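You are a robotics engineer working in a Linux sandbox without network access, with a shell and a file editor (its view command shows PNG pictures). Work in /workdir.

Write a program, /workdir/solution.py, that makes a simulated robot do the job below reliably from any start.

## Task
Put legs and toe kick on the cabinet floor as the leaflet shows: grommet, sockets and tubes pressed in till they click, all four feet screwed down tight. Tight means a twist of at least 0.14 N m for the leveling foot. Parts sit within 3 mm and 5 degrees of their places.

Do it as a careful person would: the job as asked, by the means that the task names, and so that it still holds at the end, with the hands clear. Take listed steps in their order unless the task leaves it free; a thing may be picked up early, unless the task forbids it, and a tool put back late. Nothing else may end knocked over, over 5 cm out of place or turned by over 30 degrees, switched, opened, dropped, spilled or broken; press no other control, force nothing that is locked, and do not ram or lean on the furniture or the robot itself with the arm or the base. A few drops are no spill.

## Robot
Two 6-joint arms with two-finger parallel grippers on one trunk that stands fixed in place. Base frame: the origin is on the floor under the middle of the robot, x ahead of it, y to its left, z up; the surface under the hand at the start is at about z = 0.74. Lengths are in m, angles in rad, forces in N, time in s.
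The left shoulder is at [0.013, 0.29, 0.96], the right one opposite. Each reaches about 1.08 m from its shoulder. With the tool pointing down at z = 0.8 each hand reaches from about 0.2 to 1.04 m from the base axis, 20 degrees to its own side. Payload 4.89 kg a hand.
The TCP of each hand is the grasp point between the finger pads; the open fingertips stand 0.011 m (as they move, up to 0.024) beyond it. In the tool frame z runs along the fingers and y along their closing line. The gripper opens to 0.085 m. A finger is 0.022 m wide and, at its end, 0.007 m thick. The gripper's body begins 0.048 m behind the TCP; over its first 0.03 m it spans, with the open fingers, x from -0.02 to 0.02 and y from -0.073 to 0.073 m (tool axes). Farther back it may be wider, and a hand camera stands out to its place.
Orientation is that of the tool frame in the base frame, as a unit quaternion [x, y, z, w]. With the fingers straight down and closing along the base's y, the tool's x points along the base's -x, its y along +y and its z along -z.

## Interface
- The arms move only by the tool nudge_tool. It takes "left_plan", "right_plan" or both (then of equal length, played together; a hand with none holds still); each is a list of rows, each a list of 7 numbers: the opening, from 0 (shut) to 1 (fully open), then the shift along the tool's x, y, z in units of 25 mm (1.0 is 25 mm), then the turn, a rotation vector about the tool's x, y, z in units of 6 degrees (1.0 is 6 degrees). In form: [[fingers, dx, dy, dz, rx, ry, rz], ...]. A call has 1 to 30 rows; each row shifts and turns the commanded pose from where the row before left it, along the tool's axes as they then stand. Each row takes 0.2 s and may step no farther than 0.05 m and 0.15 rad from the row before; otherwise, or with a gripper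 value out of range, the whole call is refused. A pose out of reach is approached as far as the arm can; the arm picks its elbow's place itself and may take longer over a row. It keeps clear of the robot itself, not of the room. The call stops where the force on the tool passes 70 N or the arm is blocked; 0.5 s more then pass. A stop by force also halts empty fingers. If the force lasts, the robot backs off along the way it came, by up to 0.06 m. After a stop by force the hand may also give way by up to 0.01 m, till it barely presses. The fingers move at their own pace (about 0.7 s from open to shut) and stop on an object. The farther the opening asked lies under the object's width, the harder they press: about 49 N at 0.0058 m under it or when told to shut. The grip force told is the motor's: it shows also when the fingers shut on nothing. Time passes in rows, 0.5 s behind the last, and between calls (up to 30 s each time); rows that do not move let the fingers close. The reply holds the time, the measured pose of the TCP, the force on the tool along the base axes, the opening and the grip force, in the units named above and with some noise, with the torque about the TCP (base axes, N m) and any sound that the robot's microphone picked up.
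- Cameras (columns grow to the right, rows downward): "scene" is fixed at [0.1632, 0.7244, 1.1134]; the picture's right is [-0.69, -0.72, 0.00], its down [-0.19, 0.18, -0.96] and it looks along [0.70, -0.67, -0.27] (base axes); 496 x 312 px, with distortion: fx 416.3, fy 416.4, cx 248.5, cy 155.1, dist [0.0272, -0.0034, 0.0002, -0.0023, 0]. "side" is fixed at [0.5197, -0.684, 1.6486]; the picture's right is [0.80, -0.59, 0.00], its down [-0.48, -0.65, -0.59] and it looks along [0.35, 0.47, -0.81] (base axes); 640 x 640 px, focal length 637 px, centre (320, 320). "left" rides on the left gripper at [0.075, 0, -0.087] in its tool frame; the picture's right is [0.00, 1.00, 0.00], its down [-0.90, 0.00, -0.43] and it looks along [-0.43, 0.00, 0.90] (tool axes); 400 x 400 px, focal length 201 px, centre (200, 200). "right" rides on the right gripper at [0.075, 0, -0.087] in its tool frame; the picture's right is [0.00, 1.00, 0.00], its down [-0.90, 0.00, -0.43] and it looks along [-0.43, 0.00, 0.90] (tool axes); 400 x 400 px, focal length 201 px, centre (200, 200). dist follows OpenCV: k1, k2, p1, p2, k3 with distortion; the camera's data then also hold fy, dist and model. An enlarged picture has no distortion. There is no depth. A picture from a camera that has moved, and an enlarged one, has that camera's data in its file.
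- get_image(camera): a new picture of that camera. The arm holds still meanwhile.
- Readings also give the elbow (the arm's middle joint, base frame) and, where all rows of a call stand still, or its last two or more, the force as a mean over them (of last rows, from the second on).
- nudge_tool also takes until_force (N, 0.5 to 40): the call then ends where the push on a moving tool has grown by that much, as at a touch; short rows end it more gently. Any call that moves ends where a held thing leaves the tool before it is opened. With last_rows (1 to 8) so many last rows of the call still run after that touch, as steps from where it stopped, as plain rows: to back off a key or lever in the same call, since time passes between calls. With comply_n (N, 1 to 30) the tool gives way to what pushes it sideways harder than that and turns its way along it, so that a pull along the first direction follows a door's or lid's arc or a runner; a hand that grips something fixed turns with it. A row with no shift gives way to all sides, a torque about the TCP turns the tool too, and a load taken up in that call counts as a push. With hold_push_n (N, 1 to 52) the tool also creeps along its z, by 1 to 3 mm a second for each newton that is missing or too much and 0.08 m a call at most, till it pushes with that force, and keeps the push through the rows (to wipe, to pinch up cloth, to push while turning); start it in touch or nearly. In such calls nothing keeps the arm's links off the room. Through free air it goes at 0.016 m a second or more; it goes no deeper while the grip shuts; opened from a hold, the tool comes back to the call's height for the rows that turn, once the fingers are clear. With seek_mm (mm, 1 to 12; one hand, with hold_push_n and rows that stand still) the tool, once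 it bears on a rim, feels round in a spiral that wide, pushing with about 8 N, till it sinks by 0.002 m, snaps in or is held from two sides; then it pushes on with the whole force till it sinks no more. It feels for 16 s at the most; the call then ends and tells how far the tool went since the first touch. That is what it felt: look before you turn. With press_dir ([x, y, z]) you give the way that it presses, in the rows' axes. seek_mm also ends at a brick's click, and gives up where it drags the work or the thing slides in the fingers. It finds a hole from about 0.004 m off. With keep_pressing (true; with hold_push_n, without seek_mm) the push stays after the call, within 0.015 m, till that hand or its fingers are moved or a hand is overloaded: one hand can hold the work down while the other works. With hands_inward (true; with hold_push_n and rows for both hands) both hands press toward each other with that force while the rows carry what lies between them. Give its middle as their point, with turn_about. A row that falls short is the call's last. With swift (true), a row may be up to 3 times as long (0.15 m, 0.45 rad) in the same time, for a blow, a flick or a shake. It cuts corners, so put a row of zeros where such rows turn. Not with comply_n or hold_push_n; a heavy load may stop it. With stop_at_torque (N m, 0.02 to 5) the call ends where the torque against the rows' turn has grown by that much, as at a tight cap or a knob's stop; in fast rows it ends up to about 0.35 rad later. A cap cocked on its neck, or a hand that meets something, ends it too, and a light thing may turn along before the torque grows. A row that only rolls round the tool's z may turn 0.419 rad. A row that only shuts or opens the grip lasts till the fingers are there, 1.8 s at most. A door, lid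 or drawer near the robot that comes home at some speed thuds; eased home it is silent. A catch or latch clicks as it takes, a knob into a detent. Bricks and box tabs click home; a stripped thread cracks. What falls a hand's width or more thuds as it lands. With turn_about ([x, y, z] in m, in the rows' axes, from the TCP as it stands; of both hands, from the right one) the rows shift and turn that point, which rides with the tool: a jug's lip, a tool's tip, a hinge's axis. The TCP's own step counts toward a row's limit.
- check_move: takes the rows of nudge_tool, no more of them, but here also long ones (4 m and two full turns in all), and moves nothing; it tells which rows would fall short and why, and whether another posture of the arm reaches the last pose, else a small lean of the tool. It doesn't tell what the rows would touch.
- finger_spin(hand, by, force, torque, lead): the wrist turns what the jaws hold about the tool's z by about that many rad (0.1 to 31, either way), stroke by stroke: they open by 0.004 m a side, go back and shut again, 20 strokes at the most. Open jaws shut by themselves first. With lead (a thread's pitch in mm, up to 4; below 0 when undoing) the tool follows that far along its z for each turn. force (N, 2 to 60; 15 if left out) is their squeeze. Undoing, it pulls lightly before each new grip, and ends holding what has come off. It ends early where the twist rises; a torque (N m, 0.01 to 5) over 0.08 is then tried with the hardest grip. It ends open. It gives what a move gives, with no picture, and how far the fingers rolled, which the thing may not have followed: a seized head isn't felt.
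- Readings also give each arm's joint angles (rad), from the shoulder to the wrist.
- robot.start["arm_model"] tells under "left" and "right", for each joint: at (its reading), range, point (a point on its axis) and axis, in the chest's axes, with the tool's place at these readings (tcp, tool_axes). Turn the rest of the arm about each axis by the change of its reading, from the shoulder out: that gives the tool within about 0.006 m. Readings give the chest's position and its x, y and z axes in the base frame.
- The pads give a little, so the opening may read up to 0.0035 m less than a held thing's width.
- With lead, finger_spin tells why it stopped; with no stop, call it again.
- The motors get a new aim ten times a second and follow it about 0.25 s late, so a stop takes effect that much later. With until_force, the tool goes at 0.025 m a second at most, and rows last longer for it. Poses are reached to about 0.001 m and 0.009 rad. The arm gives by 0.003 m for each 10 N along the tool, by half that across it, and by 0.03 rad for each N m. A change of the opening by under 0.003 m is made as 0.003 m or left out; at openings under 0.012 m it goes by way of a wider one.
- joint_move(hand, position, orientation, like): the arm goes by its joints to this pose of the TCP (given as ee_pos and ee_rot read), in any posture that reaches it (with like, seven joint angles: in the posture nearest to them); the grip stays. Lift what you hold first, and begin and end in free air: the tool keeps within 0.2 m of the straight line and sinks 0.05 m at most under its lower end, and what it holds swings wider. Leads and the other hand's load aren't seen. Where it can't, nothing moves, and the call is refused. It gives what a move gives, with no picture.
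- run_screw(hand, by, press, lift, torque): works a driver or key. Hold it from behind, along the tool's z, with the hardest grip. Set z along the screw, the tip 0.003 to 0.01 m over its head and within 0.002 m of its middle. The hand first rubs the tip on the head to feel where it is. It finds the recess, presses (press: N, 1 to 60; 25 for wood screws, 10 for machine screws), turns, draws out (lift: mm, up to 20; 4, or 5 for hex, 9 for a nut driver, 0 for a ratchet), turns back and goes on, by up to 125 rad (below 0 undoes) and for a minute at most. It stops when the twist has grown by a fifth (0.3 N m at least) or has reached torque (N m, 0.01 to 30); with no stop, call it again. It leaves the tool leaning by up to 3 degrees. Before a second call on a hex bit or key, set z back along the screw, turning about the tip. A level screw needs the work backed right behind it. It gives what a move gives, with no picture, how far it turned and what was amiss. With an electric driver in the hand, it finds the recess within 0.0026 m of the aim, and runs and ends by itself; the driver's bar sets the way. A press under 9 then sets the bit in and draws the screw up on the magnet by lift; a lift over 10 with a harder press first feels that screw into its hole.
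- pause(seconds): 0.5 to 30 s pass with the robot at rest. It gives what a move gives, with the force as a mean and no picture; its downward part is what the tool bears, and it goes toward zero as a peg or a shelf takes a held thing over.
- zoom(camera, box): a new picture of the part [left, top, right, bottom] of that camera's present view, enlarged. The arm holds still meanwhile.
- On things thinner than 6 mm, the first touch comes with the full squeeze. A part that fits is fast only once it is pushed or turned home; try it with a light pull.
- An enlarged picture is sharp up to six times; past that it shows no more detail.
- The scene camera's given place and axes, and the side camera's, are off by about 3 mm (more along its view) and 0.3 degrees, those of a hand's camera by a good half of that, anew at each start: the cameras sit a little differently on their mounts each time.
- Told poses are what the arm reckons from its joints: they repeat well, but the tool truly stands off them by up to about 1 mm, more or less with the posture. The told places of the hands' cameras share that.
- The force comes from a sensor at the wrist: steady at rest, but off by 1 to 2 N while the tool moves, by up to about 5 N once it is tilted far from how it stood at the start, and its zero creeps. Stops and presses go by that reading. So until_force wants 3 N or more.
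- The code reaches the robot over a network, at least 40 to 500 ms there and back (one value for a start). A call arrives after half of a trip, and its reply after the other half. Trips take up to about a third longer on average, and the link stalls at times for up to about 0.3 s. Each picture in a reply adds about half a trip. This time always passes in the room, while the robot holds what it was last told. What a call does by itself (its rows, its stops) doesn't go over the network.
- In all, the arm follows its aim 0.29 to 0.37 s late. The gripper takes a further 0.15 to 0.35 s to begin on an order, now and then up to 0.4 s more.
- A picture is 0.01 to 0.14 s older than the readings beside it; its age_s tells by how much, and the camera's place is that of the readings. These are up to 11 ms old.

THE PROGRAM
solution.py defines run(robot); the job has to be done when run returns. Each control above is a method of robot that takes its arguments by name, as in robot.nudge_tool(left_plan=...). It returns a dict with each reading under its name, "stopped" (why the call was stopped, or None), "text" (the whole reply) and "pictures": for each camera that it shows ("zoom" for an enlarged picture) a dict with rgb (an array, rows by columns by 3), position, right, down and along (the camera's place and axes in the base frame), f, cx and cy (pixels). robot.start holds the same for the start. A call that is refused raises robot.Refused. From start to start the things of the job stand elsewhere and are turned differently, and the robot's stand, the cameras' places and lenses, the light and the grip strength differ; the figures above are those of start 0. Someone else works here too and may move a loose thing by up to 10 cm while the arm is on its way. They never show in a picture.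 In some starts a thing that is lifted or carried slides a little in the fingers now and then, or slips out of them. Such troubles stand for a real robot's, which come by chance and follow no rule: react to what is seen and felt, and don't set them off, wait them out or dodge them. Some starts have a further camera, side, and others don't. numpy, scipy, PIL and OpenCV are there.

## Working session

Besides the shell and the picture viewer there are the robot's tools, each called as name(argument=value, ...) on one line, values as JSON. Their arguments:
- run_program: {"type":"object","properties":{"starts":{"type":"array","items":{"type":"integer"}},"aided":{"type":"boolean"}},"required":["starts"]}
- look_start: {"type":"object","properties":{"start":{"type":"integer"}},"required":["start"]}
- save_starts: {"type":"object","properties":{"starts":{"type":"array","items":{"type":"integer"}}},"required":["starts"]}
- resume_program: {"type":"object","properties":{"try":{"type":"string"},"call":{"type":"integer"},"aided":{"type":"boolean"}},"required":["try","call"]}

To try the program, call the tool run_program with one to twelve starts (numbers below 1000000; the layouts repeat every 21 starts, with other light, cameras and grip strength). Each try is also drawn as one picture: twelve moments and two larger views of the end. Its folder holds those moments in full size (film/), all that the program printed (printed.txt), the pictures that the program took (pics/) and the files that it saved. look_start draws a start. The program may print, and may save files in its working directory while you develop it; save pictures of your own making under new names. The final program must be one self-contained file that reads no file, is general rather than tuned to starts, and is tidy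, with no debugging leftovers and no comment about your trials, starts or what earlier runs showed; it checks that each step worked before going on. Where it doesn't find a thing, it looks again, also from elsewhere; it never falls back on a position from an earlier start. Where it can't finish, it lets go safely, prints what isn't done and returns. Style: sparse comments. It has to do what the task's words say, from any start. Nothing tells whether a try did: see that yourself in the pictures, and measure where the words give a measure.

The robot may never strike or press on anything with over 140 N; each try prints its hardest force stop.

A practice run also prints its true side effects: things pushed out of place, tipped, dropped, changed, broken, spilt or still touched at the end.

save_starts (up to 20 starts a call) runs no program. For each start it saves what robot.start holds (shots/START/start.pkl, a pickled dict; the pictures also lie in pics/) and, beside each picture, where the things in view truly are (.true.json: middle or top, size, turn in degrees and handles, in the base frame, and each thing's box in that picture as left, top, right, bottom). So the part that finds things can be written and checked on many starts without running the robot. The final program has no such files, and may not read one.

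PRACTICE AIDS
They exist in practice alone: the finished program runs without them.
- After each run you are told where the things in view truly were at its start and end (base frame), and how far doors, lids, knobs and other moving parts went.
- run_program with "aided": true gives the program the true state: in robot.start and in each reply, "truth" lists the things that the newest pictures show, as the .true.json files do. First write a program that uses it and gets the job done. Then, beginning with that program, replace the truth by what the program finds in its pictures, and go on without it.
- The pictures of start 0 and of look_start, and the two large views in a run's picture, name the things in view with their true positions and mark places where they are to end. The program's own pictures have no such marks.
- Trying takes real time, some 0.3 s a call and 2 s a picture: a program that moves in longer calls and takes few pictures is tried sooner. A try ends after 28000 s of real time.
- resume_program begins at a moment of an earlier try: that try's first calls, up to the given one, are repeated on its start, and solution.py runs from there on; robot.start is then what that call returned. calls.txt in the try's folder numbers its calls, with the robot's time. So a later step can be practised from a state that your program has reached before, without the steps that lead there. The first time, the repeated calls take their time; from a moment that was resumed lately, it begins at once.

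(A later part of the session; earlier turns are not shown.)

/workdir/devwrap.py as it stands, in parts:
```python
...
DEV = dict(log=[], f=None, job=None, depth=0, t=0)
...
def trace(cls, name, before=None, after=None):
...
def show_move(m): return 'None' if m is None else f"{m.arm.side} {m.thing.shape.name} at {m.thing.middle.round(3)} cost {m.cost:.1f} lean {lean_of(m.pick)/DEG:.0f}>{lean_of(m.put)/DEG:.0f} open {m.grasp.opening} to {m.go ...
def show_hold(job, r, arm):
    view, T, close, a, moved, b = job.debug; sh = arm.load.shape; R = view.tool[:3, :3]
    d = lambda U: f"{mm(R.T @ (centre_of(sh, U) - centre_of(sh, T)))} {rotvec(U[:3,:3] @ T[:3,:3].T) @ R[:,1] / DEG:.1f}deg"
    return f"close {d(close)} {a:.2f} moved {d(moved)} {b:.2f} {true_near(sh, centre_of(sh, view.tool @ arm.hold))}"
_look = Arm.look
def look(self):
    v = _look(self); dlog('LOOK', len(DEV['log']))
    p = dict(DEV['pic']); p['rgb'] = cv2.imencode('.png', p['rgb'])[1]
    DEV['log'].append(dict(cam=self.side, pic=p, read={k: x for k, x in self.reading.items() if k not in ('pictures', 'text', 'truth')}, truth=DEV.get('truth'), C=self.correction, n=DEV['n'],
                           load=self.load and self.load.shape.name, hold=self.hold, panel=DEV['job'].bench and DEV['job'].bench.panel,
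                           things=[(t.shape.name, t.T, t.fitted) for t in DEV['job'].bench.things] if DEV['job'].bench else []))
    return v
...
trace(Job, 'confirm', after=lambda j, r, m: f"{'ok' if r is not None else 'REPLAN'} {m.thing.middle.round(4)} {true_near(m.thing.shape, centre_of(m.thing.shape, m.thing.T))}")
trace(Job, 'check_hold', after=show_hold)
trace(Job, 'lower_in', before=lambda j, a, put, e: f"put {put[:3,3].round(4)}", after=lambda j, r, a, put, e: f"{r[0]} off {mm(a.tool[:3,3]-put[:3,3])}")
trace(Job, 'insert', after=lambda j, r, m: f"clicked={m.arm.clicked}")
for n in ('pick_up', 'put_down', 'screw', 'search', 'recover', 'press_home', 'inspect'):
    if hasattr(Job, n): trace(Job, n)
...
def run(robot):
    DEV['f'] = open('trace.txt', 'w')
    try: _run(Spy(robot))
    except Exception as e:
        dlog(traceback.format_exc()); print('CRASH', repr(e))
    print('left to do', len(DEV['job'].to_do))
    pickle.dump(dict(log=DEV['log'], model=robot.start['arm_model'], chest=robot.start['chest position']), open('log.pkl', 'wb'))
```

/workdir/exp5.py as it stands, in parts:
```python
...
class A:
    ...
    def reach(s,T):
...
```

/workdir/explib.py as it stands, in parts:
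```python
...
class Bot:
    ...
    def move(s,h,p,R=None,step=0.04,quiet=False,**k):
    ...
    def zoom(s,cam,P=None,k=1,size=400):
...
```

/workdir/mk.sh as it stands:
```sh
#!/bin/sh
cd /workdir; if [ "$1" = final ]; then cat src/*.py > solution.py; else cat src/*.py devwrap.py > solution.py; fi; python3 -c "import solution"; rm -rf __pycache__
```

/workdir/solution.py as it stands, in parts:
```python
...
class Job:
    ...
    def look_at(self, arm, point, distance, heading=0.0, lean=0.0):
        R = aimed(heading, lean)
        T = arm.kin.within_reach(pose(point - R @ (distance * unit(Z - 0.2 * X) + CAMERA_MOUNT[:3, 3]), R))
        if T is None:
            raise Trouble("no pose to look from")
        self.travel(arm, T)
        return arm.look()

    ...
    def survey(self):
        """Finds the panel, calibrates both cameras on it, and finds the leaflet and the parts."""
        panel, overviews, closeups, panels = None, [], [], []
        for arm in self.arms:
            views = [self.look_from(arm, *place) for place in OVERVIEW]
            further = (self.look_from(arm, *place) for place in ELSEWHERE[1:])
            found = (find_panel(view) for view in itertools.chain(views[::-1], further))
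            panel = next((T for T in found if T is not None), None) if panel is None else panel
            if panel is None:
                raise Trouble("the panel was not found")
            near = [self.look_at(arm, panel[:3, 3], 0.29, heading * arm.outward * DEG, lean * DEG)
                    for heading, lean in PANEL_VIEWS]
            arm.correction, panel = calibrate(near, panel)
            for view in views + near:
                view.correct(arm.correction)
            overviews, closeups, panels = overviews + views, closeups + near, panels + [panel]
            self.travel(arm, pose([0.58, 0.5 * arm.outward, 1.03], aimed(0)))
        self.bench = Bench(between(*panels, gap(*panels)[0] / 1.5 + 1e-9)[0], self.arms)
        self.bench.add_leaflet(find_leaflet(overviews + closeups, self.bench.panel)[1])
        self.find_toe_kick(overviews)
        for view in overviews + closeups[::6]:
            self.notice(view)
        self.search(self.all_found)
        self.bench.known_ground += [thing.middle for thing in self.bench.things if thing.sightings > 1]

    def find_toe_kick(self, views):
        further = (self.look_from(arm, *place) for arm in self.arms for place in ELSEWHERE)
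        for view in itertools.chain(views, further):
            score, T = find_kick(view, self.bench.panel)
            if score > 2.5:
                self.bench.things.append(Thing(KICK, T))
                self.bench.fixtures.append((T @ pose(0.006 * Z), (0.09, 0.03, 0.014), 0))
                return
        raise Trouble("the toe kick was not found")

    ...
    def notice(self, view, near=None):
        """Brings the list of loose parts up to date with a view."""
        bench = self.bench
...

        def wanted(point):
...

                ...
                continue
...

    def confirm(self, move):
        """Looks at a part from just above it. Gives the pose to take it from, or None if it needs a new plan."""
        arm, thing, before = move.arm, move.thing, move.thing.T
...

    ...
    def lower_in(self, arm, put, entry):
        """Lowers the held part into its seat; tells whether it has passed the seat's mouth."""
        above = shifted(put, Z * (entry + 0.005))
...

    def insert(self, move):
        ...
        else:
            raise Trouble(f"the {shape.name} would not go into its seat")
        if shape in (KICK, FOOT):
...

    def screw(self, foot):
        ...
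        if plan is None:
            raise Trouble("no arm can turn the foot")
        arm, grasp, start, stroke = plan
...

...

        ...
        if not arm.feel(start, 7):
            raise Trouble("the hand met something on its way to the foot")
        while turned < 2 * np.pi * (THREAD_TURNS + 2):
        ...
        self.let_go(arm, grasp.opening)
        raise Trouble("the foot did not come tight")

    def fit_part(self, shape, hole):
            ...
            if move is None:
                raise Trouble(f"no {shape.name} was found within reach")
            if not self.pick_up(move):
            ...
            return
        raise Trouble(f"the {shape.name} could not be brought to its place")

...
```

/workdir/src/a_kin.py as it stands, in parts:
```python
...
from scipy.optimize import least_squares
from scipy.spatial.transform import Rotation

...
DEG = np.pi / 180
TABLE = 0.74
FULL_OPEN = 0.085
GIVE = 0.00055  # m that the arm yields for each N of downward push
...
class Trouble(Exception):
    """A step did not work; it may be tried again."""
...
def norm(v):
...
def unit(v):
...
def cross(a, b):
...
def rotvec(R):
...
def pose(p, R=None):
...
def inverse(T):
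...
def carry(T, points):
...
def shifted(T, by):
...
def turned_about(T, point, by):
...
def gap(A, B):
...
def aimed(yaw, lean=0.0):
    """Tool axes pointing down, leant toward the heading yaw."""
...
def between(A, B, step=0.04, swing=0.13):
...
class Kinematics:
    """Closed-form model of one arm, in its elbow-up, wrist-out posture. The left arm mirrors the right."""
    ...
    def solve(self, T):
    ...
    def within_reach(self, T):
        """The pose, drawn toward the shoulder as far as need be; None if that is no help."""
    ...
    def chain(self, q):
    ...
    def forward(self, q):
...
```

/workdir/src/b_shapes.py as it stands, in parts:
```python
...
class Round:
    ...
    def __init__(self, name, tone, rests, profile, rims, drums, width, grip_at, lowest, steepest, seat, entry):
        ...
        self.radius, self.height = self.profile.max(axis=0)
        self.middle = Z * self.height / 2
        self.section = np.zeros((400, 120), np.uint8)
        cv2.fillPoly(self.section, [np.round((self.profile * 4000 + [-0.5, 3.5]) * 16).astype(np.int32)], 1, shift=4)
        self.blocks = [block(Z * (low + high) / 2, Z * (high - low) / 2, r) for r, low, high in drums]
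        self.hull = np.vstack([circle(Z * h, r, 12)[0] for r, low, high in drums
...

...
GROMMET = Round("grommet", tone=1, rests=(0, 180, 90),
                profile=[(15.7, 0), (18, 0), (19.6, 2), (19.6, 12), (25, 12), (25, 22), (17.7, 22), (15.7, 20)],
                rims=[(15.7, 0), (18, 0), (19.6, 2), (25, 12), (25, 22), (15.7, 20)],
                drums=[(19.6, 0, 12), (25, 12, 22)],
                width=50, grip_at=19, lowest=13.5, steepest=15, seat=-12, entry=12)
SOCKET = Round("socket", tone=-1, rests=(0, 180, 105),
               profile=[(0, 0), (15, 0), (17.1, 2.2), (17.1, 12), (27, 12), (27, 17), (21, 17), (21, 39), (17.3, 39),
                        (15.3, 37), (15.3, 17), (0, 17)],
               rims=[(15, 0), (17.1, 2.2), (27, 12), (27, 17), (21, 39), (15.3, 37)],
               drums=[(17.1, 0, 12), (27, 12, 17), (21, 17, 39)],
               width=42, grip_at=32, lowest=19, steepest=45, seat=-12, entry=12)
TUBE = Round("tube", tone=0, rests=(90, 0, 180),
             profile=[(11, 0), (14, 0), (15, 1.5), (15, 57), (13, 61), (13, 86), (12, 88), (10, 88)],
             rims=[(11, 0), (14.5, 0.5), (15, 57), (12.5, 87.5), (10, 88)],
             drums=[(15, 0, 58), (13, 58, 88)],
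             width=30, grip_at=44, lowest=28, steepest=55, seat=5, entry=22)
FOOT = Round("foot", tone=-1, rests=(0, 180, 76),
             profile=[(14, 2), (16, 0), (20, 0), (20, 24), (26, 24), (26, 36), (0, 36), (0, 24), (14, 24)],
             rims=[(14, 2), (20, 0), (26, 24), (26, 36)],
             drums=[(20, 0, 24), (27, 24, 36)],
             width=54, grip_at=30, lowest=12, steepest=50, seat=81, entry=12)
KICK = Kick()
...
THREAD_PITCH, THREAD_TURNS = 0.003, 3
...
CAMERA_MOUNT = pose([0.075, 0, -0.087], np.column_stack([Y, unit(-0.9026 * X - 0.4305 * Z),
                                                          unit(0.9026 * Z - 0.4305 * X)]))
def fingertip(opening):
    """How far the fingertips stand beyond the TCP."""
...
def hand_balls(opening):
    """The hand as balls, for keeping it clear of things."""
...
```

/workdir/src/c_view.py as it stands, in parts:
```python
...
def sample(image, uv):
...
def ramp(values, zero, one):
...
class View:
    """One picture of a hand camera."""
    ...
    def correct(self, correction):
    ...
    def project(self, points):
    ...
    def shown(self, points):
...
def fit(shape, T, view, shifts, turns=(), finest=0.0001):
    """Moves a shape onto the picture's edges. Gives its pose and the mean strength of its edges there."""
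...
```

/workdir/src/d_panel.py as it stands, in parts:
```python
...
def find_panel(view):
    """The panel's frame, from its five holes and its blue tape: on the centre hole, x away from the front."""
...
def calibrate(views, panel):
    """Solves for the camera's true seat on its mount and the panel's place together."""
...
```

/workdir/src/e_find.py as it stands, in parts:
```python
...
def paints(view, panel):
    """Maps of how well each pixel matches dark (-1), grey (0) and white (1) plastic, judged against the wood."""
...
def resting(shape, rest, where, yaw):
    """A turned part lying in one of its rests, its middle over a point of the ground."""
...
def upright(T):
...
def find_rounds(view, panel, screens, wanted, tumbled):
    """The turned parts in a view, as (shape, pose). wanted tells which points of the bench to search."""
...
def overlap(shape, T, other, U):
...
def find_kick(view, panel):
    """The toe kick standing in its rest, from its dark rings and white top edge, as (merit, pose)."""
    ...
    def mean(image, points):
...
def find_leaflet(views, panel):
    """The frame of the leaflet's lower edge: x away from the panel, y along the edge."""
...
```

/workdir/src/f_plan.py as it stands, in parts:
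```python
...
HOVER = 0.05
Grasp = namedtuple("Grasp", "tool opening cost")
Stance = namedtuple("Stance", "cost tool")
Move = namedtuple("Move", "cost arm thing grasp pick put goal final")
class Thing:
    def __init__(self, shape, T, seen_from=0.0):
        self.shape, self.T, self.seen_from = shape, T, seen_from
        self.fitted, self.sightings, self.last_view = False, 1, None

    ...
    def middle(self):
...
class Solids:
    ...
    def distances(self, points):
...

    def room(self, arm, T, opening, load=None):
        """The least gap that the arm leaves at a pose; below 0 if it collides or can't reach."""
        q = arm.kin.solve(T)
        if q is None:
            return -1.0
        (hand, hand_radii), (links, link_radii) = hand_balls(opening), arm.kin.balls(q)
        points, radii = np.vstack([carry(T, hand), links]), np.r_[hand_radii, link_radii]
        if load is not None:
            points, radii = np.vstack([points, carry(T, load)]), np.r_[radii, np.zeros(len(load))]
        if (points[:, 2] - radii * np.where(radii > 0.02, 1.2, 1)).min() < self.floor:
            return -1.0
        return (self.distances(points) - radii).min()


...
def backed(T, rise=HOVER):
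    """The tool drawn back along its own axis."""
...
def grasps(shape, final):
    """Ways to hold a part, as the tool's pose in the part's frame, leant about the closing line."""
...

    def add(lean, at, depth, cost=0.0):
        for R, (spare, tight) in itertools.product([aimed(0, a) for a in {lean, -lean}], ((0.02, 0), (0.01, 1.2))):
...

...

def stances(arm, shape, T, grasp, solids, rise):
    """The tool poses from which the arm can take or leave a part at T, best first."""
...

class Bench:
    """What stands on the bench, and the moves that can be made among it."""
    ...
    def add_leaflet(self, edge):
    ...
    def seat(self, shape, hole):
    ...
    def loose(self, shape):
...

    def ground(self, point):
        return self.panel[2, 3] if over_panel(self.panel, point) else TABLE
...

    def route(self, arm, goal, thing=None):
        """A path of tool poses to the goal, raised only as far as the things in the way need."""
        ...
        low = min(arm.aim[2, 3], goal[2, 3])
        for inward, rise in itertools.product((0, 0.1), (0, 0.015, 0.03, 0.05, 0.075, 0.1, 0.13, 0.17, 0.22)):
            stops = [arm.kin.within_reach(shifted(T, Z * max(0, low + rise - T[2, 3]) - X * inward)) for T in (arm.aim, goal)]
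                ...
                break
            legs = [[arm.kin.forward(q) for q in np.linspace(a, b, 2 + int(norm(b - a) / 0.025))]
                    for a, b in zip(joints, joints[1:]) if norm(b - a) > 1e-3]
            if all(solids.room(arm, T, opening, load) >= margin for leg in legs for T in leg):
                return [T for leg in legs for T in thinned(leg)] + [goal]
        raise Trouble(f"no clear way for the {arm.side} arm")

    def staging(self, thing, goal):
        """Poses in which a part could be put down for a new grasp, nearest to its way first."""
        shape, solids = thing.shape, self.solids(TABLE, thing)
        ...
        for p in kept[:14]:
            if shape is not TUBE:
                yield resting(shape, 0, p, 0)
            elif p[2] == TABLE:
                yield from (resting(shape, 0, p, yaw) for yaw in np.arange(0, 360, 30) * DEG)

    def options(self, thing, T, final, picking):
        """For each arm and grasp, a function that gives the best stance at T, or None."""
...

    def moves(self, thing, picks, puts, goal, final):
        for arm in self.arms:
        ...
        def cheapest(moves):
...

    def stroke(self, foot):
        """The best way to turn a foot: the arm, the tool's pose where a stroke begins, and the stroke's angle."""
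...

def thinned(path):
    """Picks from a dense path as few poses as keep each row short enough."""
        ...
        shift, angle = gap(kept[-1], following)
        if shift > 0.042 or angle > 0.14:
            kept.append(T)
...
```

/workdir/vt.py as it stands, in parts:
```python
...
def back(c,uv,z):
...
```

View /workdir/runs/010_start0/film.png

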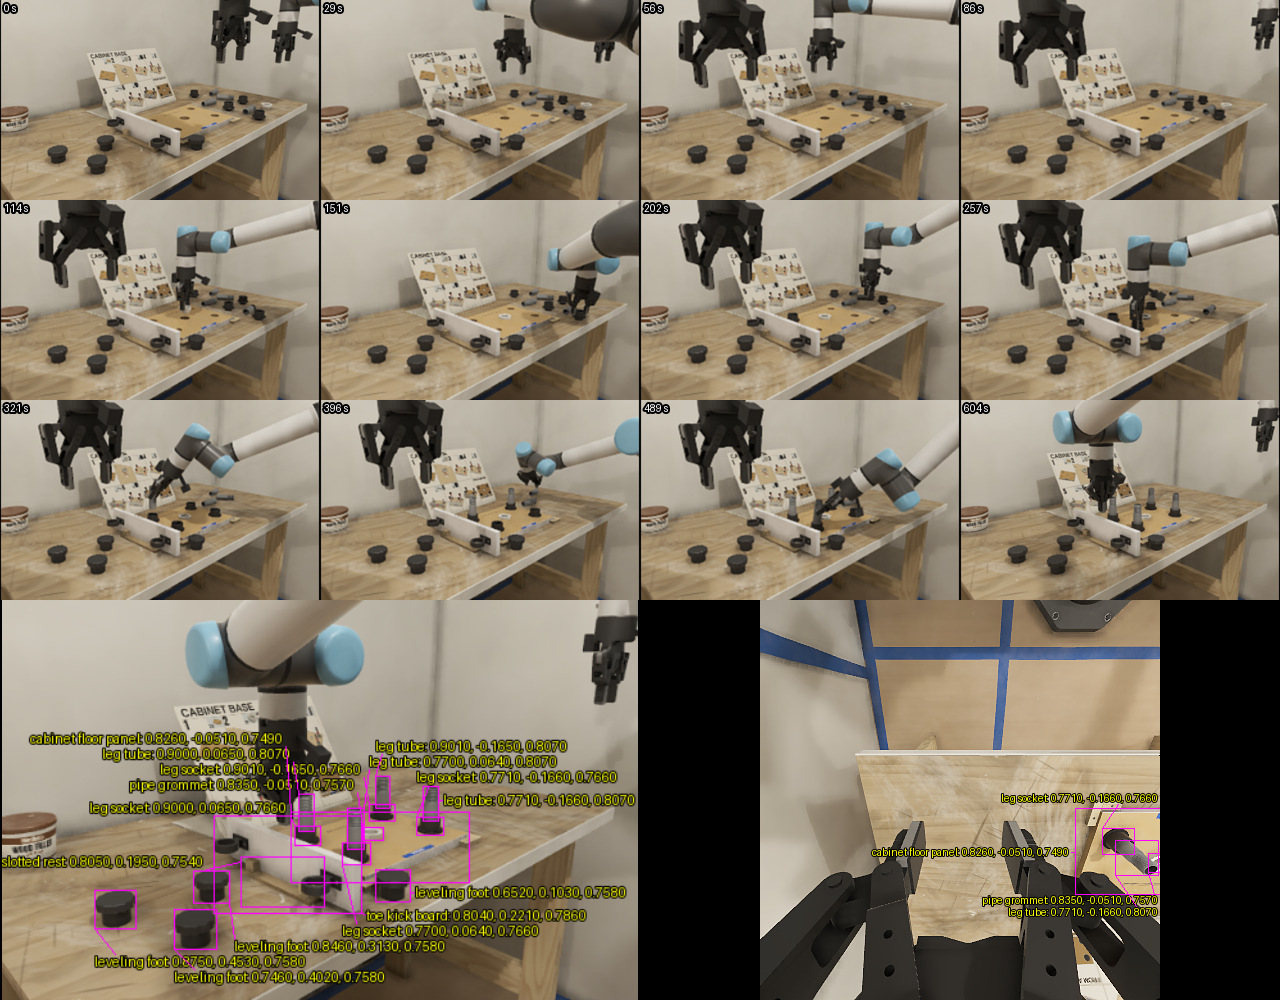

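```bash
cd /workdir && mkdir -p old && cp -r src old/src_010 && python3 - <<'EOF'
import re
p='src/f_plan.py'; s=open(p).read()
s=s.replace('''Grasp = namedtuple("Grasp", "tool opening cost")''','''Grasp = namedtuple("Grasp", "tool width opening cost")''')
s=s.replace('''    def room(self, arm, T, opening, load=None):
        """The least gap that the arm leaves at a pose; below 0 if it collides or can't reach."""
        q = arm.kin.solve(T)
        if q is None:
            return -1.0
        (hand, hand_radii), (links, link_radii) = hand_balls(opening), arm.kin.balls(q)
        points, radii = np.vstack([carry(T, hand), links]), np.r_[hand_radii, link_radii]
        if load is not None:
            points, radii = np.vstack([points, carry(T, load)]), np.r_[radii, np.zeros(len(load))]
        if (points[:, 2] - radii * np.where(radii > 0.02, 1.2, 1)).min() < self.floor:
            return -1.0
        return (self.distances(points) - radii).min()
''','''    def room(self, arm, T, opening, load=None):
        """The least gap that the arm leaves at a pose; below 0 if it collides or can't reach."""
        balls = arm.balls(T, opening, load)
        if balls is None or lowest_point(*balls) < self.floor or arm.meets_other(*balls):
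            return -1.0
        return (self.distances(balls[0]) - balls[1]).min()


def lowest_point(points, radii):
    return (points[:, 2] - radii * np.where(radii > 0.02, 1.2, 1)).min()
''')
a=s.index('    def add(lean, at, depth, cost=0.0):'); b=s.index('def stances')
s=s[:a]+'''    def add(lean, at, depth, cost=0.0, width=shape.width, aside=0.0):
        for side, (spare, tight) in itertools.product((1, -1) if lean else (1,), ((0.02, 0), (0.01, 1.2))):
            R = aimed(0, side * lean)
            tcp = Z * at + (depth - fingertip(width)) * R[:, 2] - side * aside * R[:, 0]
            found.append(Grasp(pose(tcp, R), width, round(width + spare, 4), cost + tight))

    lowest = 0.004 if shape is GROMMET and not final else shape.lowest
    for lean in np.array([0, 10, 20, 28, 36, 45, 54, 70, 90, 110, 125, 135, 144]) * DEG:
        sin, cos = np.sin(lean), np.cos(lean)
        if final and lean > shape.steepest:
            break
        if shape is TUBE and lean > 30 * DEG:
            add(lean, shape.grip_at, (0.0128 - 0.011 * abs(cos)) / sin)
            if not final:
                add(lean, shape.grip_at + 0.02 * cos, (0.006 - 0.011 * abs(cos)) / sin, cost=1.5)
        elif cos > 0.5 and (depth := (shape.grip_at - lowest - 0.011 * sin) / cos) > 0.0025:
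            add(lean, shape.grip_at, min(depth, 0.018))
        elif not final and shape is not KICK:
            add(lean, shape.brim, 0.008, cost=0.5, width=shape.brim_width)
            if cos < -0.5:
                add(lean, shape.brim - 0.003, 0.0035, cost=1.5, width=shape.brim_width, aside=0.007)
    return found


'''+s[b:]
a=s.index('    def route(self'); b=s.index('        for inward, rise in')
s=s[:a]+'''    def route(self, arm, goal):
        """A path of tool poses to the goal, raised only as far as the things in the way need."""
        thing, opening, load, margin = None, arm.opening, None, 0.016
        if arm.load:
            thing, opening = arm.load.thing, arm.load.grasp.width
            load = carry(inverse(arm.load.grasp.tool), thing.shape.hull)
            margin = 0.03 if thing.shape is KICK else 0.02
        ends = [arm.balls(T, opening, load) for T in (arm.aim, goal)]
        if any(balls is None for balls in ends):
            raise Trouble(f"the {arm.side} arm is out of its range")
        solids = self.solids(min(TABLE + 0.045, *[lowest_point(*balls) - 0.004 for balls in ends]), thing)
        margin = min(margin, *[solids.room(arm, T, opening, load) - 0.002 for T in (arm.aim, goal)])
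        low = min(arm.aim[2, 3], goal[2, 3])
'''+s[b:]
s=s.replace("return [T for leg in legs for T in thinned(leg)] + [goal]","return [T for leg in legs for T in thinned(leg, 0.026 if thing else 0.042)] + [goal]")
s=s.replace('def thinned(path):','def thinned(path, step=0.042):').replace('if shift > 0.042 or angle > 0.14','if shift > step or angle > 0.14')
s=s.replace('np.linspace(a, b, 2 + int(norm(b - a) / 0.025))','np.linspace(a, b, 2 + int(norm(b - a) / 0.018))')
s=s.replace('''    def staging(self, thing, goal):
''','''    def staging(self, thing, goal, rest):
''')
s=s.replace('''            if shape is not TUBE:
                yield resting(shape, 0, p, 0)
            elif p[2] == TABLE:
                yield from (resting(shape, 0, p, yaw) for yaw in np.arange(0, 360, 30) * DEG)
''','''            if upright(resting(shape, rest, p, 0)):
                yield resting(shape, rest, p, 0)
            elif p[2] == TABLE:
                yield from (resting(shape, rest, p, yaw) for yaw in np.arange(0, 360, 30) * DEG)
''')
a=s.index('    def moves(self'); b=s.index('    def stroke(self')
s=s[:a]+'''    def cheapest(self, thing, picks, puts, goal, final):
        """The best move of a thing to the goal, or None."""
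        moves = []
        for arm in self.arms:
            for index, grasp in enumerate(grasps(thing.shape, final)):
                pick = picks(arm, index)
                put = pick and puts(arm, index)
                if put:
                    failures = sum(2 * (move.arm is arm and move.grasp is grasp) + 0.5 for move in thing.failed)
                    cost = pick.cost + put.cost + grasp.cost + failures + (thing.sightings < 2)
                    moves.append(Move(cost, arm, thing, grasp, pick.tool, put.tool, goal, final))
        return min(moves, key=lambda move: move.cost, default=None)

    def relays(self, thing, goal, rest):
        """Moves that put a thing down in one of its rests, from where a new grasp takes it further."""
        picks, seats = self.options(thing, thing.T, False, True), self.options(thing, goal, True, False)
        if not self.cheapest(thing, picks, picks, goal, False):
            return
        for stage in self.staging(thing, goal, rest):
            first = self.cheapest(thing, picks, self.options(thing, stage, False, False), stage, False)
            final = rest == 0
            onward = goal if final else resting(thing.shape, 0, carry(stage, thing.shape.middle) * [1, 1, 0] + Z * TABLE, 0)
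            puts = seats if final else self.options(thing, onward, False, False)
            second = first and self.cheapest(thing, self.options(thing, stage, final, True), puts, onward, final)
            if second:
                yield first._replace(cost=first.cost + second.cost + 1.5)

    def plan(self, shape, goal):
        """The next move that brings a part of this shape to the goal, straight or by way of new grasps."""
        things = self.loose(shape)
        found = [move for thing in things if (move := self.cheapest(
            thing, self.options(thing, thing.T, True, True), self.options(thing, goal, True, False), goal, True))]
        if shape is not KICK and all(move.cost > 6 for move in found):
            found += [move for thing in things for move in itertools.islice(self.relays(thing, goal, 0), 6)]
        if shape not in (KICK, TUBE) and not found:
            found += [move for thing in things for move in itertools.islice(self.relays(thing, goal, 2), 6)]
        return min(found, key=lambda move: move.cost, default=None)

'''+s[b:]
s=s.replace("self.fitted, self.sightings, self.last_view = False, 1, None","self.fitted, self.sightings, self.last_view, self.failed = False, 1, None, []")
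open(p,'w').write(s)

p='src/b_shapes.py'; s=open(p).read()
s=s.replace('''        self.middle = Z * self.height / 2
''','''        self.middle = Z * self.height / 2
        widest = drums[drums[:, 0].argmax()]
        self.brim, self.brim_width = widest[1:].mean(), 2 * widest[0]
''')
open(p,'w').write(s)
EOF
cat > src/g_arm.py <<'EOF'


# ---------------------------------------------------------------- moving

class Lost(Trouble):
    """The held part has left the fingers."""


class Arm:
    """One arm. It keeps track of its commanded pose, aim, since rows are steps from there."""

    def __init__(self, robot, side):
        self.robot, self.side, self.reading = robot, side, robot.start
        self.kin = Kinematics(robot.start["arm_model"][side], np.array(robot.start["chest position"]))
        self.outward = 1 if side == "left" else -1
        self.aim, self.opening, self.correction = self.tool, FULL_OPEN, np.eye(4)
        self.load, self.clicked = None, False
        self.home = pose([0.58, 0.5 * self.outward, 1.03], aimed(0))
        points, radii = self.balls(self.home, FULL_OPEN)
        self.other_at_home = points[radii > 0.02] * [1, -1, 1], radii[radii > 0.02]

    def balls(self, T, opening, load=None):
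        """The arm and its load at a pose, as centres and radii; None if the pose is out of reach."""
        q = self.kin.solve(T)
        if q is None:
            return None
        (hand, hand_radii), (links, link_radii) = hand_balls(opening), self.kin.balls(q)
        held = np.zeros((0, 3)) if load is None else carry(T, load)
        return np.vstack([carry(T, hand), links, held]), np.r_[hand_radii, link_radii, np.zeros(len(held))]

    def meets_other(self, points, radii):
        across = points[:, 1] * self.outward < -0.2
        centres, sizes = self.other_at_home
        return across.any() and (cdist(points[across], centres) - radii[across, None] - sizes).min() < 0.05

    def read(self, name):
        return np.array(self.reading[f"{self.side}_{name}"], float)

    @property
    def tool(self):
        return pose(self.read("ee_pos"), Rotation.from_quat(self.read("ee_rot")).as_matrix())

    @property
    def force(self):
        return self.read("contact_force")

    @property
    def width(self):
        return float(self.read("gripper_width"))

    def twist(self, point):
        """The torque on the hand about the upright through a point."""
        return (self.read("moment") + cross(self.read("ee_pos") - point, self.force))[2]

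    def take(self, reply):
        self.reading = reply
        self.clicked |= any(sound in str(reply.get("heard")) for sound in ("snap", "click"))
        if reply["stopped"]:
            self.aim = self.tool
        if self.load and self.width < self.load.grasp.width - 0.01:
            name, self.load = self.load.thing.shape.name, None
            raise Lost(f"the {name} slipped out of the fingers")

    def follow(self, path, **stops):
        """Runs through tool poses, one a row. Tells whether it got to the end without a stop."""
        for first in range(0, len(path), 30):
            piece = [self.aim] + path[first:first + 30]
            steps = [inverse(A) @ B for A, B in zip(piece, piece[1:])]
            rows = [np.r_[min(1, self.opening / FULL_OPEN), S[:3, 3] / 0.025, rotvec(S[:3, :3]) / (6 * DEG)].tolist()
                    for S in steps]
            try:
                reply = self.robot.nudge_tool(**{self.side + "_plan": rows}, **stops)
            except self.robot.Refused as refusal:
                raise Trouble(f"a move was refused: {refusal}") from None
            self.aim = piece[-1]
            self.take(reply)
            if reply["stopped"]:
                return False
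        return True

    def glide(self, path):
        """Follows a path through free air, and eases aim toward the pose that was reached."""
        if not self.follow(path):
            raise Trouble(f"the {self.side} arm was stopped: {self.reading['stopped']}")
        shift, angle = gap(self.aim, self.tool)
        far = shift > 0.002 or angle > 0.015
        self.aim = self.tool if far else between(self.aim, self.tool, shift / 3.5 + 1e-9)[0]

    def straight(self, goal, step=0.02):
        self.glide(between(self.aim, goal, step))

    def feel(self, goal, force):
        """Moves slowly toward the goal; tells whether it got there without a touch."""
        return self.follow(between(self.aim, goal, 0.005), until_force=force)

    def jaws(self, opening):
        self.opening = opening
        self.follow([self.aim])

    def rest(self, seconds=0.5):
        self.take(self.robot.pause(seconds=seconds))

    def look(self):
        self.rest()
        picture = self.robot.zoom(camera=self.side, box=[0, 0, 400, 400])["pictures"]["zoom"]
        return View(picture, self.read("ee_pos"), self.width, self.correction)

    def press(self, base, most, deepest):
        """Pushes down harder step by step until a click is heard, then takes the load off again."""
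        for _ in range(12):
            push = self.force[2] - base[2]
            if self.clicked or push > most - 3 or self.tool[2, 3] < deepest:
                break
            if not self.follow(between(self.aim, shifted(self.aim, -Z * GIVE * min(10, most - push)), 0.002)):
                break
        self.unload(base)

    def unload(self, base):
        for _ in range(4):
            push = self.force[2] - base[2]
            if push < 4:
                break
            self.follow(between(self.aim, shifted(self.aim, Z * GIVE * 0.8 * (push - 1)), 0.004))

    def let_go(self, opening):
        self.load = None
        self.jaws(opening)
        self.aim = self.tool
        self.straight(backed(self.aim), 0.0125)
EOF
sed -i 's/^from scipy.spatial.transform import Rotation/from scipy.spatial.distance import cdist\nfrom scipy.spatial.transform import Rotation/' src/a_kin.py; grep -n "finger_spin\|stop_at_torque" exp*.py explib.py | head
```

```text
exp4.py:11:        r=b.call('finger_spin',hand='left',by=6.28,force=20,lead=3.0,torque=0.25)
```

```bash
cd /workdir && cat > src/h_job.py <<'EOF'


# ---------------------------------------------------------------- the job

# Places to look from, for the left hand: x, y, z, heading and lean in degrees. The right hand mirrors them.
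OVERVIEW = [(0.76, 0.42, 1.05, 0, 0), (0.92, 0.36, 1.02, 0, 15), (0.78, 0.2, 1.05, 0, 0)]
ELSEWHERE = [(0.66, 0.3, 1.02, 0, 0), (0.7, 0.02, 1.05, 0, 0), (0.8, 0.28, 1.02, 90, 0), (0.9, 0.5, 1.0, 0, 15),
             (0.8, 0.4, 1.02, -90, 0), (0.92, 0.15, 1.02, 0, 20), (0.66, 0.55, 1.02, 0, 0), (0.8, 0.1, 1.02, -90, 0)]
PANEL_VIEWS = [(0, 0), (0, 25), (80, 0), (-90, 0), (-100, -25), (-170, -20)]
STEPS = [(GROMMET, [0]), (SOCKET, [1, 2, 3, 4]), (TUBE, [1, 2, 3, 4]), (KICK, [0]), (FOOT, [1, 2, 3, 4])]


class Job:
    def __init__(self, robot):
        self.arms = [Arm(robot, "left"), Arm(robot, "right")]
        self.bench, self.tumbled = None, False
        self.to_do = [(shape, hole) for shape, holes in STEPS for hole in holes]

    # ---- getting about

    def move_to(self, arm, goal):
        if self.bench:
            arm.glide(self.bench.route(arm, goal))
        else:
            joints = np.linspace(arm.kin.solve(arm.aim), arm.kin.solve(goal), 150)
            arm.glide(thinned([arm.kin.forward(q) for q in joints]))

    def park(self, arm):
        if gap(arm.aim, arm.home)[0] > 0.02:
            self.move_to(arm, arm.home)

    def travel(self, arm, goal):
        self.park(self.arms[arm is self.arms[0]])
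        self.move_to(arm, goal)

    def look_from(self, arm, x, y, z, heading, lean):
        arm.opening = FULL_OPEN
        T = pose([x, y * arm.outward, z], aimed(heading * arm.outward * DEG, lean * DEG))
        self.travel(arm, arm.kin.within_reach(T))
        return arm.look()

    def look_at(self, arm, point, distance, heading=0, lean=0):
        arm.opening = FULL_OPEN
        R = aimed(heading * arm.outward * DEG, lean * DEG)
        T = arm.kin.within_reach(pose(point - R @ (distance * unit(Z - 0.2 * X) + CAMERA_MOUNT[:3, 3]), R))
        if T is None or self.bench and self.bench.solids(TABLE).room(arm, T, FULL_OPEN) < 0.02:
            raise Trouble("no pose to look from")
        self.travel(arm, T)
        return arm.look()

    # ---- finding things

    def survey(self):
        """Finds the panel, calibrates both cameras on it, and finds the leaflet and the parts."""
        panel, overviews, closeups, panels = None, [], [], []
        for arm in self.arms:
            views = [self.look_from(arm, *place) for place in OVERVIEW]
            further = (self.look_from(arm, *place) for place in ELSEWHERE[1:])
            found = (find_panel(view) for view in itertools.chain(views[::-1], further))
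            panel = next((T for T in found if T is not None), None) if panel is None else panel
            if panel is None:
                raise Trouble("the panel was not found")
            near = [self.look_at(arm, panel[:3, 3], 0.29, *angles) for angles in PANEL_VIEWS]
            arm.correction, panel = calibrate(near, panel)
            for view in views + near:
                view.correct(arm.correction)
            overviews, closeups, panels = overviews + views, closeups + near, panels + [panel]
        self.bench = Bench(between(*panels, gap(*panels)[0] / 1.5 + 1e-9)[0], self.arms)
        self.bench.add_leaflet(find_leaflet(overviews + closeups, self.bench.panel)[1])
        for view in itertools.chain(overviews, self.views()):
            if self.notice_kick(view):
                break
        else:
            raise Trouble("the toe kick was not found")
        self.bench.fixtures.append((self.bench.things[0].T @ pose(0.006 * Z), (0.09, 0.03, 0.014), 0))
        for view in overviews + closeups[::6]:
            self.notice(view)
        self.search()
        self.bench.known_ground += [thing.middle for thing in self.bench.things if thing.sightings > 1]

    def views(self, near=None):
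        """Views of the bench from one place after another, beginning with those of a point."""
        arms = sorted(self.arms, key=lambda arm: 0 if near is None else -arm.outward * near[1])
        looks = [] if near is None else [(self.look_at, arms[0], near * [1, 1, 0] + Z * TABLE, 0.33, heading, lean)
                                         for heading, lean in ((0, 10), (80, 0), (-90, 0))]
        looks += [(self.look_from, arm, *place) for arm in arms for place in OVERVIEW + ELSEWHERE]
        for look, *where in looks:
            try:
                view = look(*where)
            except Trouble:
                self.back_off()
            else:
                yield view

    def search(self, near=None):
        """Looks about until every part that is still needed has been found."""
        wanted, views = [shape for shape, _ in self.to_do], self.views(near)
        while any(len(self.bench.loose(shape)) < wanted.count(shape) for shape in wanted) and (view := next(views, None)):
            self.notice(view)

    def notice_kick(self, view):
        score, T = find_kick(view, self.bench.panel)
        if score > 2.5:
            self.bench.things.append(Thing(KICK, T))
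        return score > 2.5

    def notice(self, view, near=None):
        """Brings the list of loose parts up to date with a view."""
        bench = self.bench
        if all(thing.shape is not KICK for thing in bench.things):
            self.notice_kick(view)
        fixed = [thing for thing in bench.things if thing.fitted or thing.shape is KICK]
        screens = bench.screens + [points for thing in fixed for points in thing.screens]

        def wanted(point):
            return near is None or norm((point - near)[:2]) < 0.17

        known = [thing for thing in bench.things if thing not in fixed]
        for shape, T, _ in find_rounds(view, bench.panel, screens, wanted, self.tumbled):
            seen = Thing(shape, T, norm(carry(T, shape.middle) - view.eye))
            if bench.solids(TABLE, *known).distances(seen.middle[None])[0] < 0.008:
                continue
            same = [thing for thing in known if overlap(shape, T, thing.shape, thing.T)]
            if not same:
                seen.last_view = view
                bench.things.append(seen)
                known.append(seen)
                continue
            thing = min(same, key=lambda thing: (thing.shape is not shape, norm(thing.middle - seen.middle)))
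            thing.sightings += thing.shape is shape
            if seen.seen_from < max(thing.seen_from, 0.25) or norm(thing.middle - seen.middle) > 0.015:
                thing.shape, thing.T, thing.seen_from = shape, T, seen.seen_from
            thing.last_view = view
        plastic = np.maximum.reduce(list(paints(view, bench.panel).values()))
        for thing in known:
            outline = carry(thing.T, thing.shape.middle + 0.7 * (thing.shape.hull - thing.shape.middle))
            if view.shown(outline) > 0.9 and sample(plastic, view.project(outline)).mean() < 0.3:
                bench.things.remove(thing)

    def confirm(self, move):
        """Looks at a part from just above it. Gives the pose to take it from, or None if it needs a new plan."""
        arm, thing, before = move.arm, move.thing, move.thing.T
        arm.opening = FULL_OPEN
        self.travel(arm, backed(move.pick))
        shape, view = thing.shape, arm.look()
        if shape is KICK:
            thing.T, strength = fit(KICK, before, view, [0.008 * X, 0.008 * Y], [0.05 * Z])
            thing.last_view = view if strength > 0.7 else None
        else:
            self.notice(view, thing.middle)
        if thing.last_view is not view:
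            self.bench.forget(thing)
            self.search(thing.middle)
            return None
        shift, angle = gap(before @ pose(shape.middle), thing.T @ pose(shape.middle))
        pick = thing.T @ inverse(before) @ move.pick
        solids = self.bench.solids(self.bench.ground(thing.middle), thing)
        room = min(solids.room(arm, T, move.grasp.opening) for T in (pick, backed(pick, 0.02), shifted(pick, Z * HOVER)))
        return pick if thing.shape is shape and shift < 0.012 and angle < 0.2 and room > 0.002 else None

    # ---- handling

    def pick_up(self, move):
        arm, name = move.arm, move.thing.shape.name
        arm.opening = move.grasp.opening
        arm.glide(between(arm.aim, backed(move.pick)) + [backed(move.pick)] * 2)
        arm.feel(move.pick, 7)
        if gap(arm.tool, move.pick)[0] > 0.002:
            arm.straight(backed(move.pick))
            raise Trouble(f"the hand met something on its way to the {name}")
        arm.jaws(0)
        arm.rest()
        if abs(arm.width - (move.grasp.width - 0.001)) > 0.003:
            arm.let_go(move.grasp.opening)
            raise Trouble(f"the fingers did not close on the {name}")
        arm.load = move
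        arm.straight(shifted(move.pick, Z * HOVER), 0.01)

    def put_down(self, move, put, goal):
        arm, thing = move.arm, move.thing
        self.travel(arm, shifted(put, Z * HOVER))
        arm.straight(shifted(put, 0.02 * Z))
        base = arm.force
        arm.feel(shifted(put, -0.006 * Z), 4)
        arm.unload(base)
        thing.T, thing.seen_from = goal, 1.0
        arm.let_go(move.grasp.opening)

    def lower_in(self, arm, put, entry):
        """Lowers the held part into its seat; tells whether it has passed the seat's mouth."""
        above = shifted(put, Z * (entry + 0.012))
        arm.straight(above, 0.008)
        base = arm.force
        arm.follow([shifted(arm.aim, (above - arm.tool)[:3, 3] * [1, 1, 0])])
        for force in (5, 7, 9):
            arm.feel(shifted(arm.aim, Z * (put[2, 3] - 0.002 - force * GIVE - arm.aim[2, 3])), force)
            if arm.tool[2, 3] - put[2, 3] < 0.006:
                break
            arm.follow(between(arm.aim, shifted(arm.aim, -Z * force * GIVE), 0.002))
            aside = (arm.force - base) * [1, 1, 0]
            arm.follow([shifted(arm.aim, 0.001 * unit(aside) * ramp(norm(aside), 0.7, 2))])
            arm.unload(base)
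        return arm.tool[2, 3] - put[2, 3] < 0.7 * entry, base

    def insert(self, move):
        """Puts the held part in its seat. A part that has slid in the fingers is off along the pads, so feel there first."""
        arm, thing, shape = move.arm, move.thing, move.thing.shape
        self.travel(arm, shifted(move.put, Z * (shape.entry + 0.025)))
        across = move.put[:3, 1]
        arm.clicked = False
        for along_pads, across_pads in ((0, 0), (3, 0), (-3, 0), (6, 0), (-6, 0), (0, 3), (0, -3)):
            put = shifted(move.put, (along_pads * cross(across, Z) + across_pads * across) / 1000)
            entered, base = self.lower_in(arm, put, shape.entry)
            arm.unload(base) if shape in (KICK, FOOT) or not entered else arm.press(base, 56, put[2, 3] - 0.006)
            if entered:
                thing.T, thing.fitted = move.goal, True
                arm.let_go(move.grasp.opening)
                return
            arm.straight(shifted(put, Z * (shape.entry + 0.012)), 0.008)
        arm.straight(shifted(move.put, Z * (shape.entry + 0.025)))
        raise Trouble(f"the {shape.name} would not go into its seat")

    def make(self, move):
        """Carries a move out. A part that can't be left at its goal is put back."""
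        self.pick_up(move)
        try:
            if move.final:
                self.insert(move)
            else:
                self.put_down(move, move.put, move.goal)
        except Trouble:
            if move.arm.load:
                self.back_off()
                self.put_down(move, move.pick, move.thing.T)
                self.tumbled = True
            raise

    def back_off(self):
        """Lifts a low hand off whatever it may have met."""
        for arm in self.arms:
            if arm.aim[2, 3] < TABLE + 0.2:
                arm.follow(between(arm.aim, backed(arm.aim, 0.03), 0.008), until_force=15)

    def screw(self, foot):
        """Turns a foot down its thread, stroke by stroke, until it is tight."""
        plan = self.bench.stroke(foot)
        if plan is None:
            raise Trouble("no arm can turn the foot")
        arm, grasp, start, stroke = plan
        centre, turned = foot.T[:3, 3], 0.0

        def at(angle, wound):
            return shifted(turned_about(start, centre, -Z * angle), -Z * THREAD_PITCH * min(THREAD_TURNS, wound / (2 * np.pi)))

        arm.opening = grasp.opening
        self.travel(arm, backed(start, 0.03))
        if not arm.feel(start, 7):
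            raise Trouble("the hand met something on its way to the foot")
        while turned < 2 * np.pi * (THREAD_TURNS + 2):
            arm.jaws(FOOT.width - 0.0035)
            arm.rest()
            base, angles = arm.twist(centre), [0.0]
            while angles[-1] < stroke:
                near_end = turned + angles[-1] > 2 * np.pi * (THREAD_TURNS - 0.4)
                angles.append(min(stroke, angles[-1] + (0.025 if near_end else 0.12)))
            if not arm.follow([at(a, turned + a) for a in angles[1:]], stop_at_torque=0.2):
                for _ in range(6):
                    arm.rest()
                    if arm.twist(centre) - base > 0.3:
                        self.debug = (turned + (0.5 - rotvec(arm.tool[:3, :3] @ start[:3, :3].T)[2]) % (2 * np.pi) - 0.5) / (2 * np.pi), arm.twist(centre) - base
                        foot.T = shifted(foot.T, -Z * THREAD_PITCH * THREAD_TURNS)
                        arm.let_go(grasp.opening)
                        return
                    arm.follow([turned_about(arm.aim, centre, -Z * 0.008)])
            swung = (0.5 - rotvec(arm.tool[:3, :3] @ start[:3, :3].T)[2]) % (2 * np.pi) - 0.5
            turned += max(swung, 0.2)
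            arm.jaws(grasp.opening)
            arm.glide([at(a, turned) for a in np.linspace(swung, 0, 2 + int(abs(swung) / 0.14))])
        arm.let_go(grasp.opening)
        raise Trouble("the foot did not come tight")

    def next_move(self, shape, goal):
        """Plans a move; as long as there is none, looks at the bench again."""
        def places():
            return np.round([thing.T[:3, 2:] * 100 for thing in self.bench.loose(shape)]).tolist()

        planned_for, move, views = places(), self.bench.plan(shape, goal), self.views()
        while move is None and (view := next(views, None)):
            self.tumbled = True
            self.notice(view)
            if places() != planned_for:
                planned_for, move = places(), self.bench.plan(shape, goal)
        return move

    def fit_part(self, shape, hole):
        goal = self.bench.seat(shape, hole)
        for _ in range(16):
            move = self.next_move(shape, goal)
            if move is None:
                raise Trouble(f"no {shape.name} was found within reach")
            try:
                pick = self.confirm(move)
                if pick is not None:
                    self.make(move._replace(pick=pick))
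            except Lost as lost:
                print(f"Looking again: {lost}.")
                self.tumbled = True
                self.bench.forget(move.thing)
                move.arm.rest(2)
                self.back_off()
                self.search(move.arm.aim[:3, 3])
            except Trouble as trouble:
                print(f"Trying again: {trouble}.")
                move.thing.failed.append(move)
                self.back_off()
            if move.thing.fitted:
                if shape is FOOT:
                    self.screw(move.thing)
                return
        raise Trouble(f"the {shape.name} could not be brought to its place")

    def inspect(self):
        for arm in self.arms:
            for heading, lean in ((0, 25), (80, 0)):
                with contextlib.suppress(Trouble):
                    self.look_at(arm, self.bench.panel[:3, 3] + 0.05 * Z, 0.3, heading, lean)

    def work(self):
        self.survey()
        while self.to_do:
            self.fit_part(*self.to_do[0])
            self.to_do.pop(0)
        self.inspect()
        for arm in self.arms:
            self.park(arm)


def run(robot):
    Job(robot).work()
EOF
python3 - <<'EOF'
p='/workdir/src/f_plan.py'; s=open(p).read()
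s=s.replace('''    def ground(self, point):''','''    def forget(self, thing):
        self.things = [other for other in self.things if other is not thing]

    def ground(self, point):''')
open(p,'w').write(s)
p='/workdir/devwrap.py'; s=open(p).read()
a=s.index('def show_hold'); b=s.index('_look = Arm.look')
s=s[:a]+s[b:]
s=s.replace("load=self.load and self.load.shape.name, hold=self.hold,","load=self.load and self.load.thing.shape.name, hold=self.load and inverse(self.load.grasp.tool),")
s=s.replace("trace(Job, 'check_hold', after=show_hold)\n","trace(Job, 'screw', after=lambda j, r, f: j.debug)\ntrace(Job, 'search', after=lambda j, r, *a: ' | '.join(f'{t.shape.name} {t.middle.round(3)} {np.arccos(t.T[2,2])/DEG:.0f}' for t in j.bench.things if not t.fitted))\n")
s=s.replace("'put_down', 'screw', 'search', 'recover'","'put_down', 'back_off'")
s=s.replace("    print('left to do', len(DEV['job'].to_do))","    print('left to do', len(DEV['job'].to_do), 'time', DEV['t'], 'cpu', round(time.process_time()))")
open(p,'w').write(s)
EOF
./mk.sh; cat t5.py
```

```text
from dv import *
from truth import things
import time,sys
NAME={'pipe grommet':GROMMET,'leg socket':SOCKET,'leg tube':TUBE,'leveling foot':FOOT,'toe kick board':KICK}
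LF=pickle.load(open('lf.pkl','rb'))
class FA:
    def __init__(s,st,side):
        s.side=side; s.kin=Kinematics(st['arm_model'][side],np.array(st['chest position'])); s.opening=0.085
        s.aim=pose([0.6,0.45*(1 if side=='left' else -1),1.05],aimed(0))
for s in eval(sys.argv[1]):
    t0=time.time()
    st=pickle.load(open(f'shots/{s}/start.pkl','rb')); TR=things(s)
    if s in LF:
        L=pickle.load(open(f'runs/009_start{s}/log.pkl','rb')); TR=list({tuple(t['centre']):t for e in L['log'] for t in e['truth']}.values())
    pc=[t for t in TR if 'panel' in t['name']]
    if not pc: pc=[dict(centre=[0.825,{8:0.0,17:0.0,19:0.05}[s],0.749])]
    arms=[FA(st,'left'),FA(st,'right')]
    B=Bench(pose(np.array(pc[0]['centre'])+[0.01,0,0.009]),arms)
    F=LF[s][0] if s in LF else pose(B.panel[:3,3]+[0.22,0,-0.018])
    B.fixtures.append((F@pose(Z*0,turn(Y*LEAFLET_LEAN))@pose(Z*0.15),LEAFLET_HALF+[0,0.015,0],0))
    for t in TR:
        sh=NAME.get(t['name'])
        if sh is KICK:
            K=pose(t['centre'],turn(Z*t['yaw']*DEG))@pose([0,-0.026,-0.037]); B.things.append(Thing(KICK,K)); B.fixtures.append((K@pose(Z*0.006),(0.09,0.03,0.014),0))
        elif sh: B.things.append(Thing(sh,resting(sh,0,np.array([*t['centre'][:2],TABLE]),t['yaw']*DEG if sh is TUBE else 0)))
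    B.known_ground+=[t.middle for t in B.things]
    out=[]
    for sh,holes in ((GROMMET,[0]),(SOCKET,[1,2,3,4]),(TUBE,[1,2,3,4]),(KICK,[0]),(FOOT,[1,2,3,4]))[:int(sys.argv[2])]:
        out.append('|')
        for h in holes:
            if not B.loose(sh): out.append('none'); continue
            for k in range(4):
                m=B.plan(B.loose(sh),B.seat(sh,h))
                if m is None: out.append('FAIL'); break
                a=m.arm; a.opening=m.grasp.opening; r=''
                try: B.route(a,backed(m.pick))
                except Trouble: r+='R1'
                a.aim=shifted(m.pick,Z*HOVER); a.hold=inverse(m.grasp.tool)
                try: B.route(a,shifted(m.put,Z*(sh.entry+0.025 if m.final else HOVER)),m.thing)
                except Trouble: r+='R2'
                a.aim=backed(m.put); m.thing.T=m.goal; m.thing.fitted=m.final
                out.append(f"{'' if m.final else '*'}{a.side[0]}{m.cost:.0f}:{lean_of(m.pick)/DEG:.0f}>{lean_of(m.put)/DEG:.0f}{'t' if m.grasp.opening-sh.width<0.015 else ''}{'s' if m.grasp.cost>1.4 else ''}{r}")
                if m.final:
                    if sh is FOOT:
                        k=B.stroke(m.thing); out.append('NOSTROKE' if k is None else f"({k[0].side[0]}{lean_of(k[2])/DEG:.0f},{k[3]/DEG:.0f})")
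                    break
    print(s,*out,round(time.time()-t0),flush=True)
```

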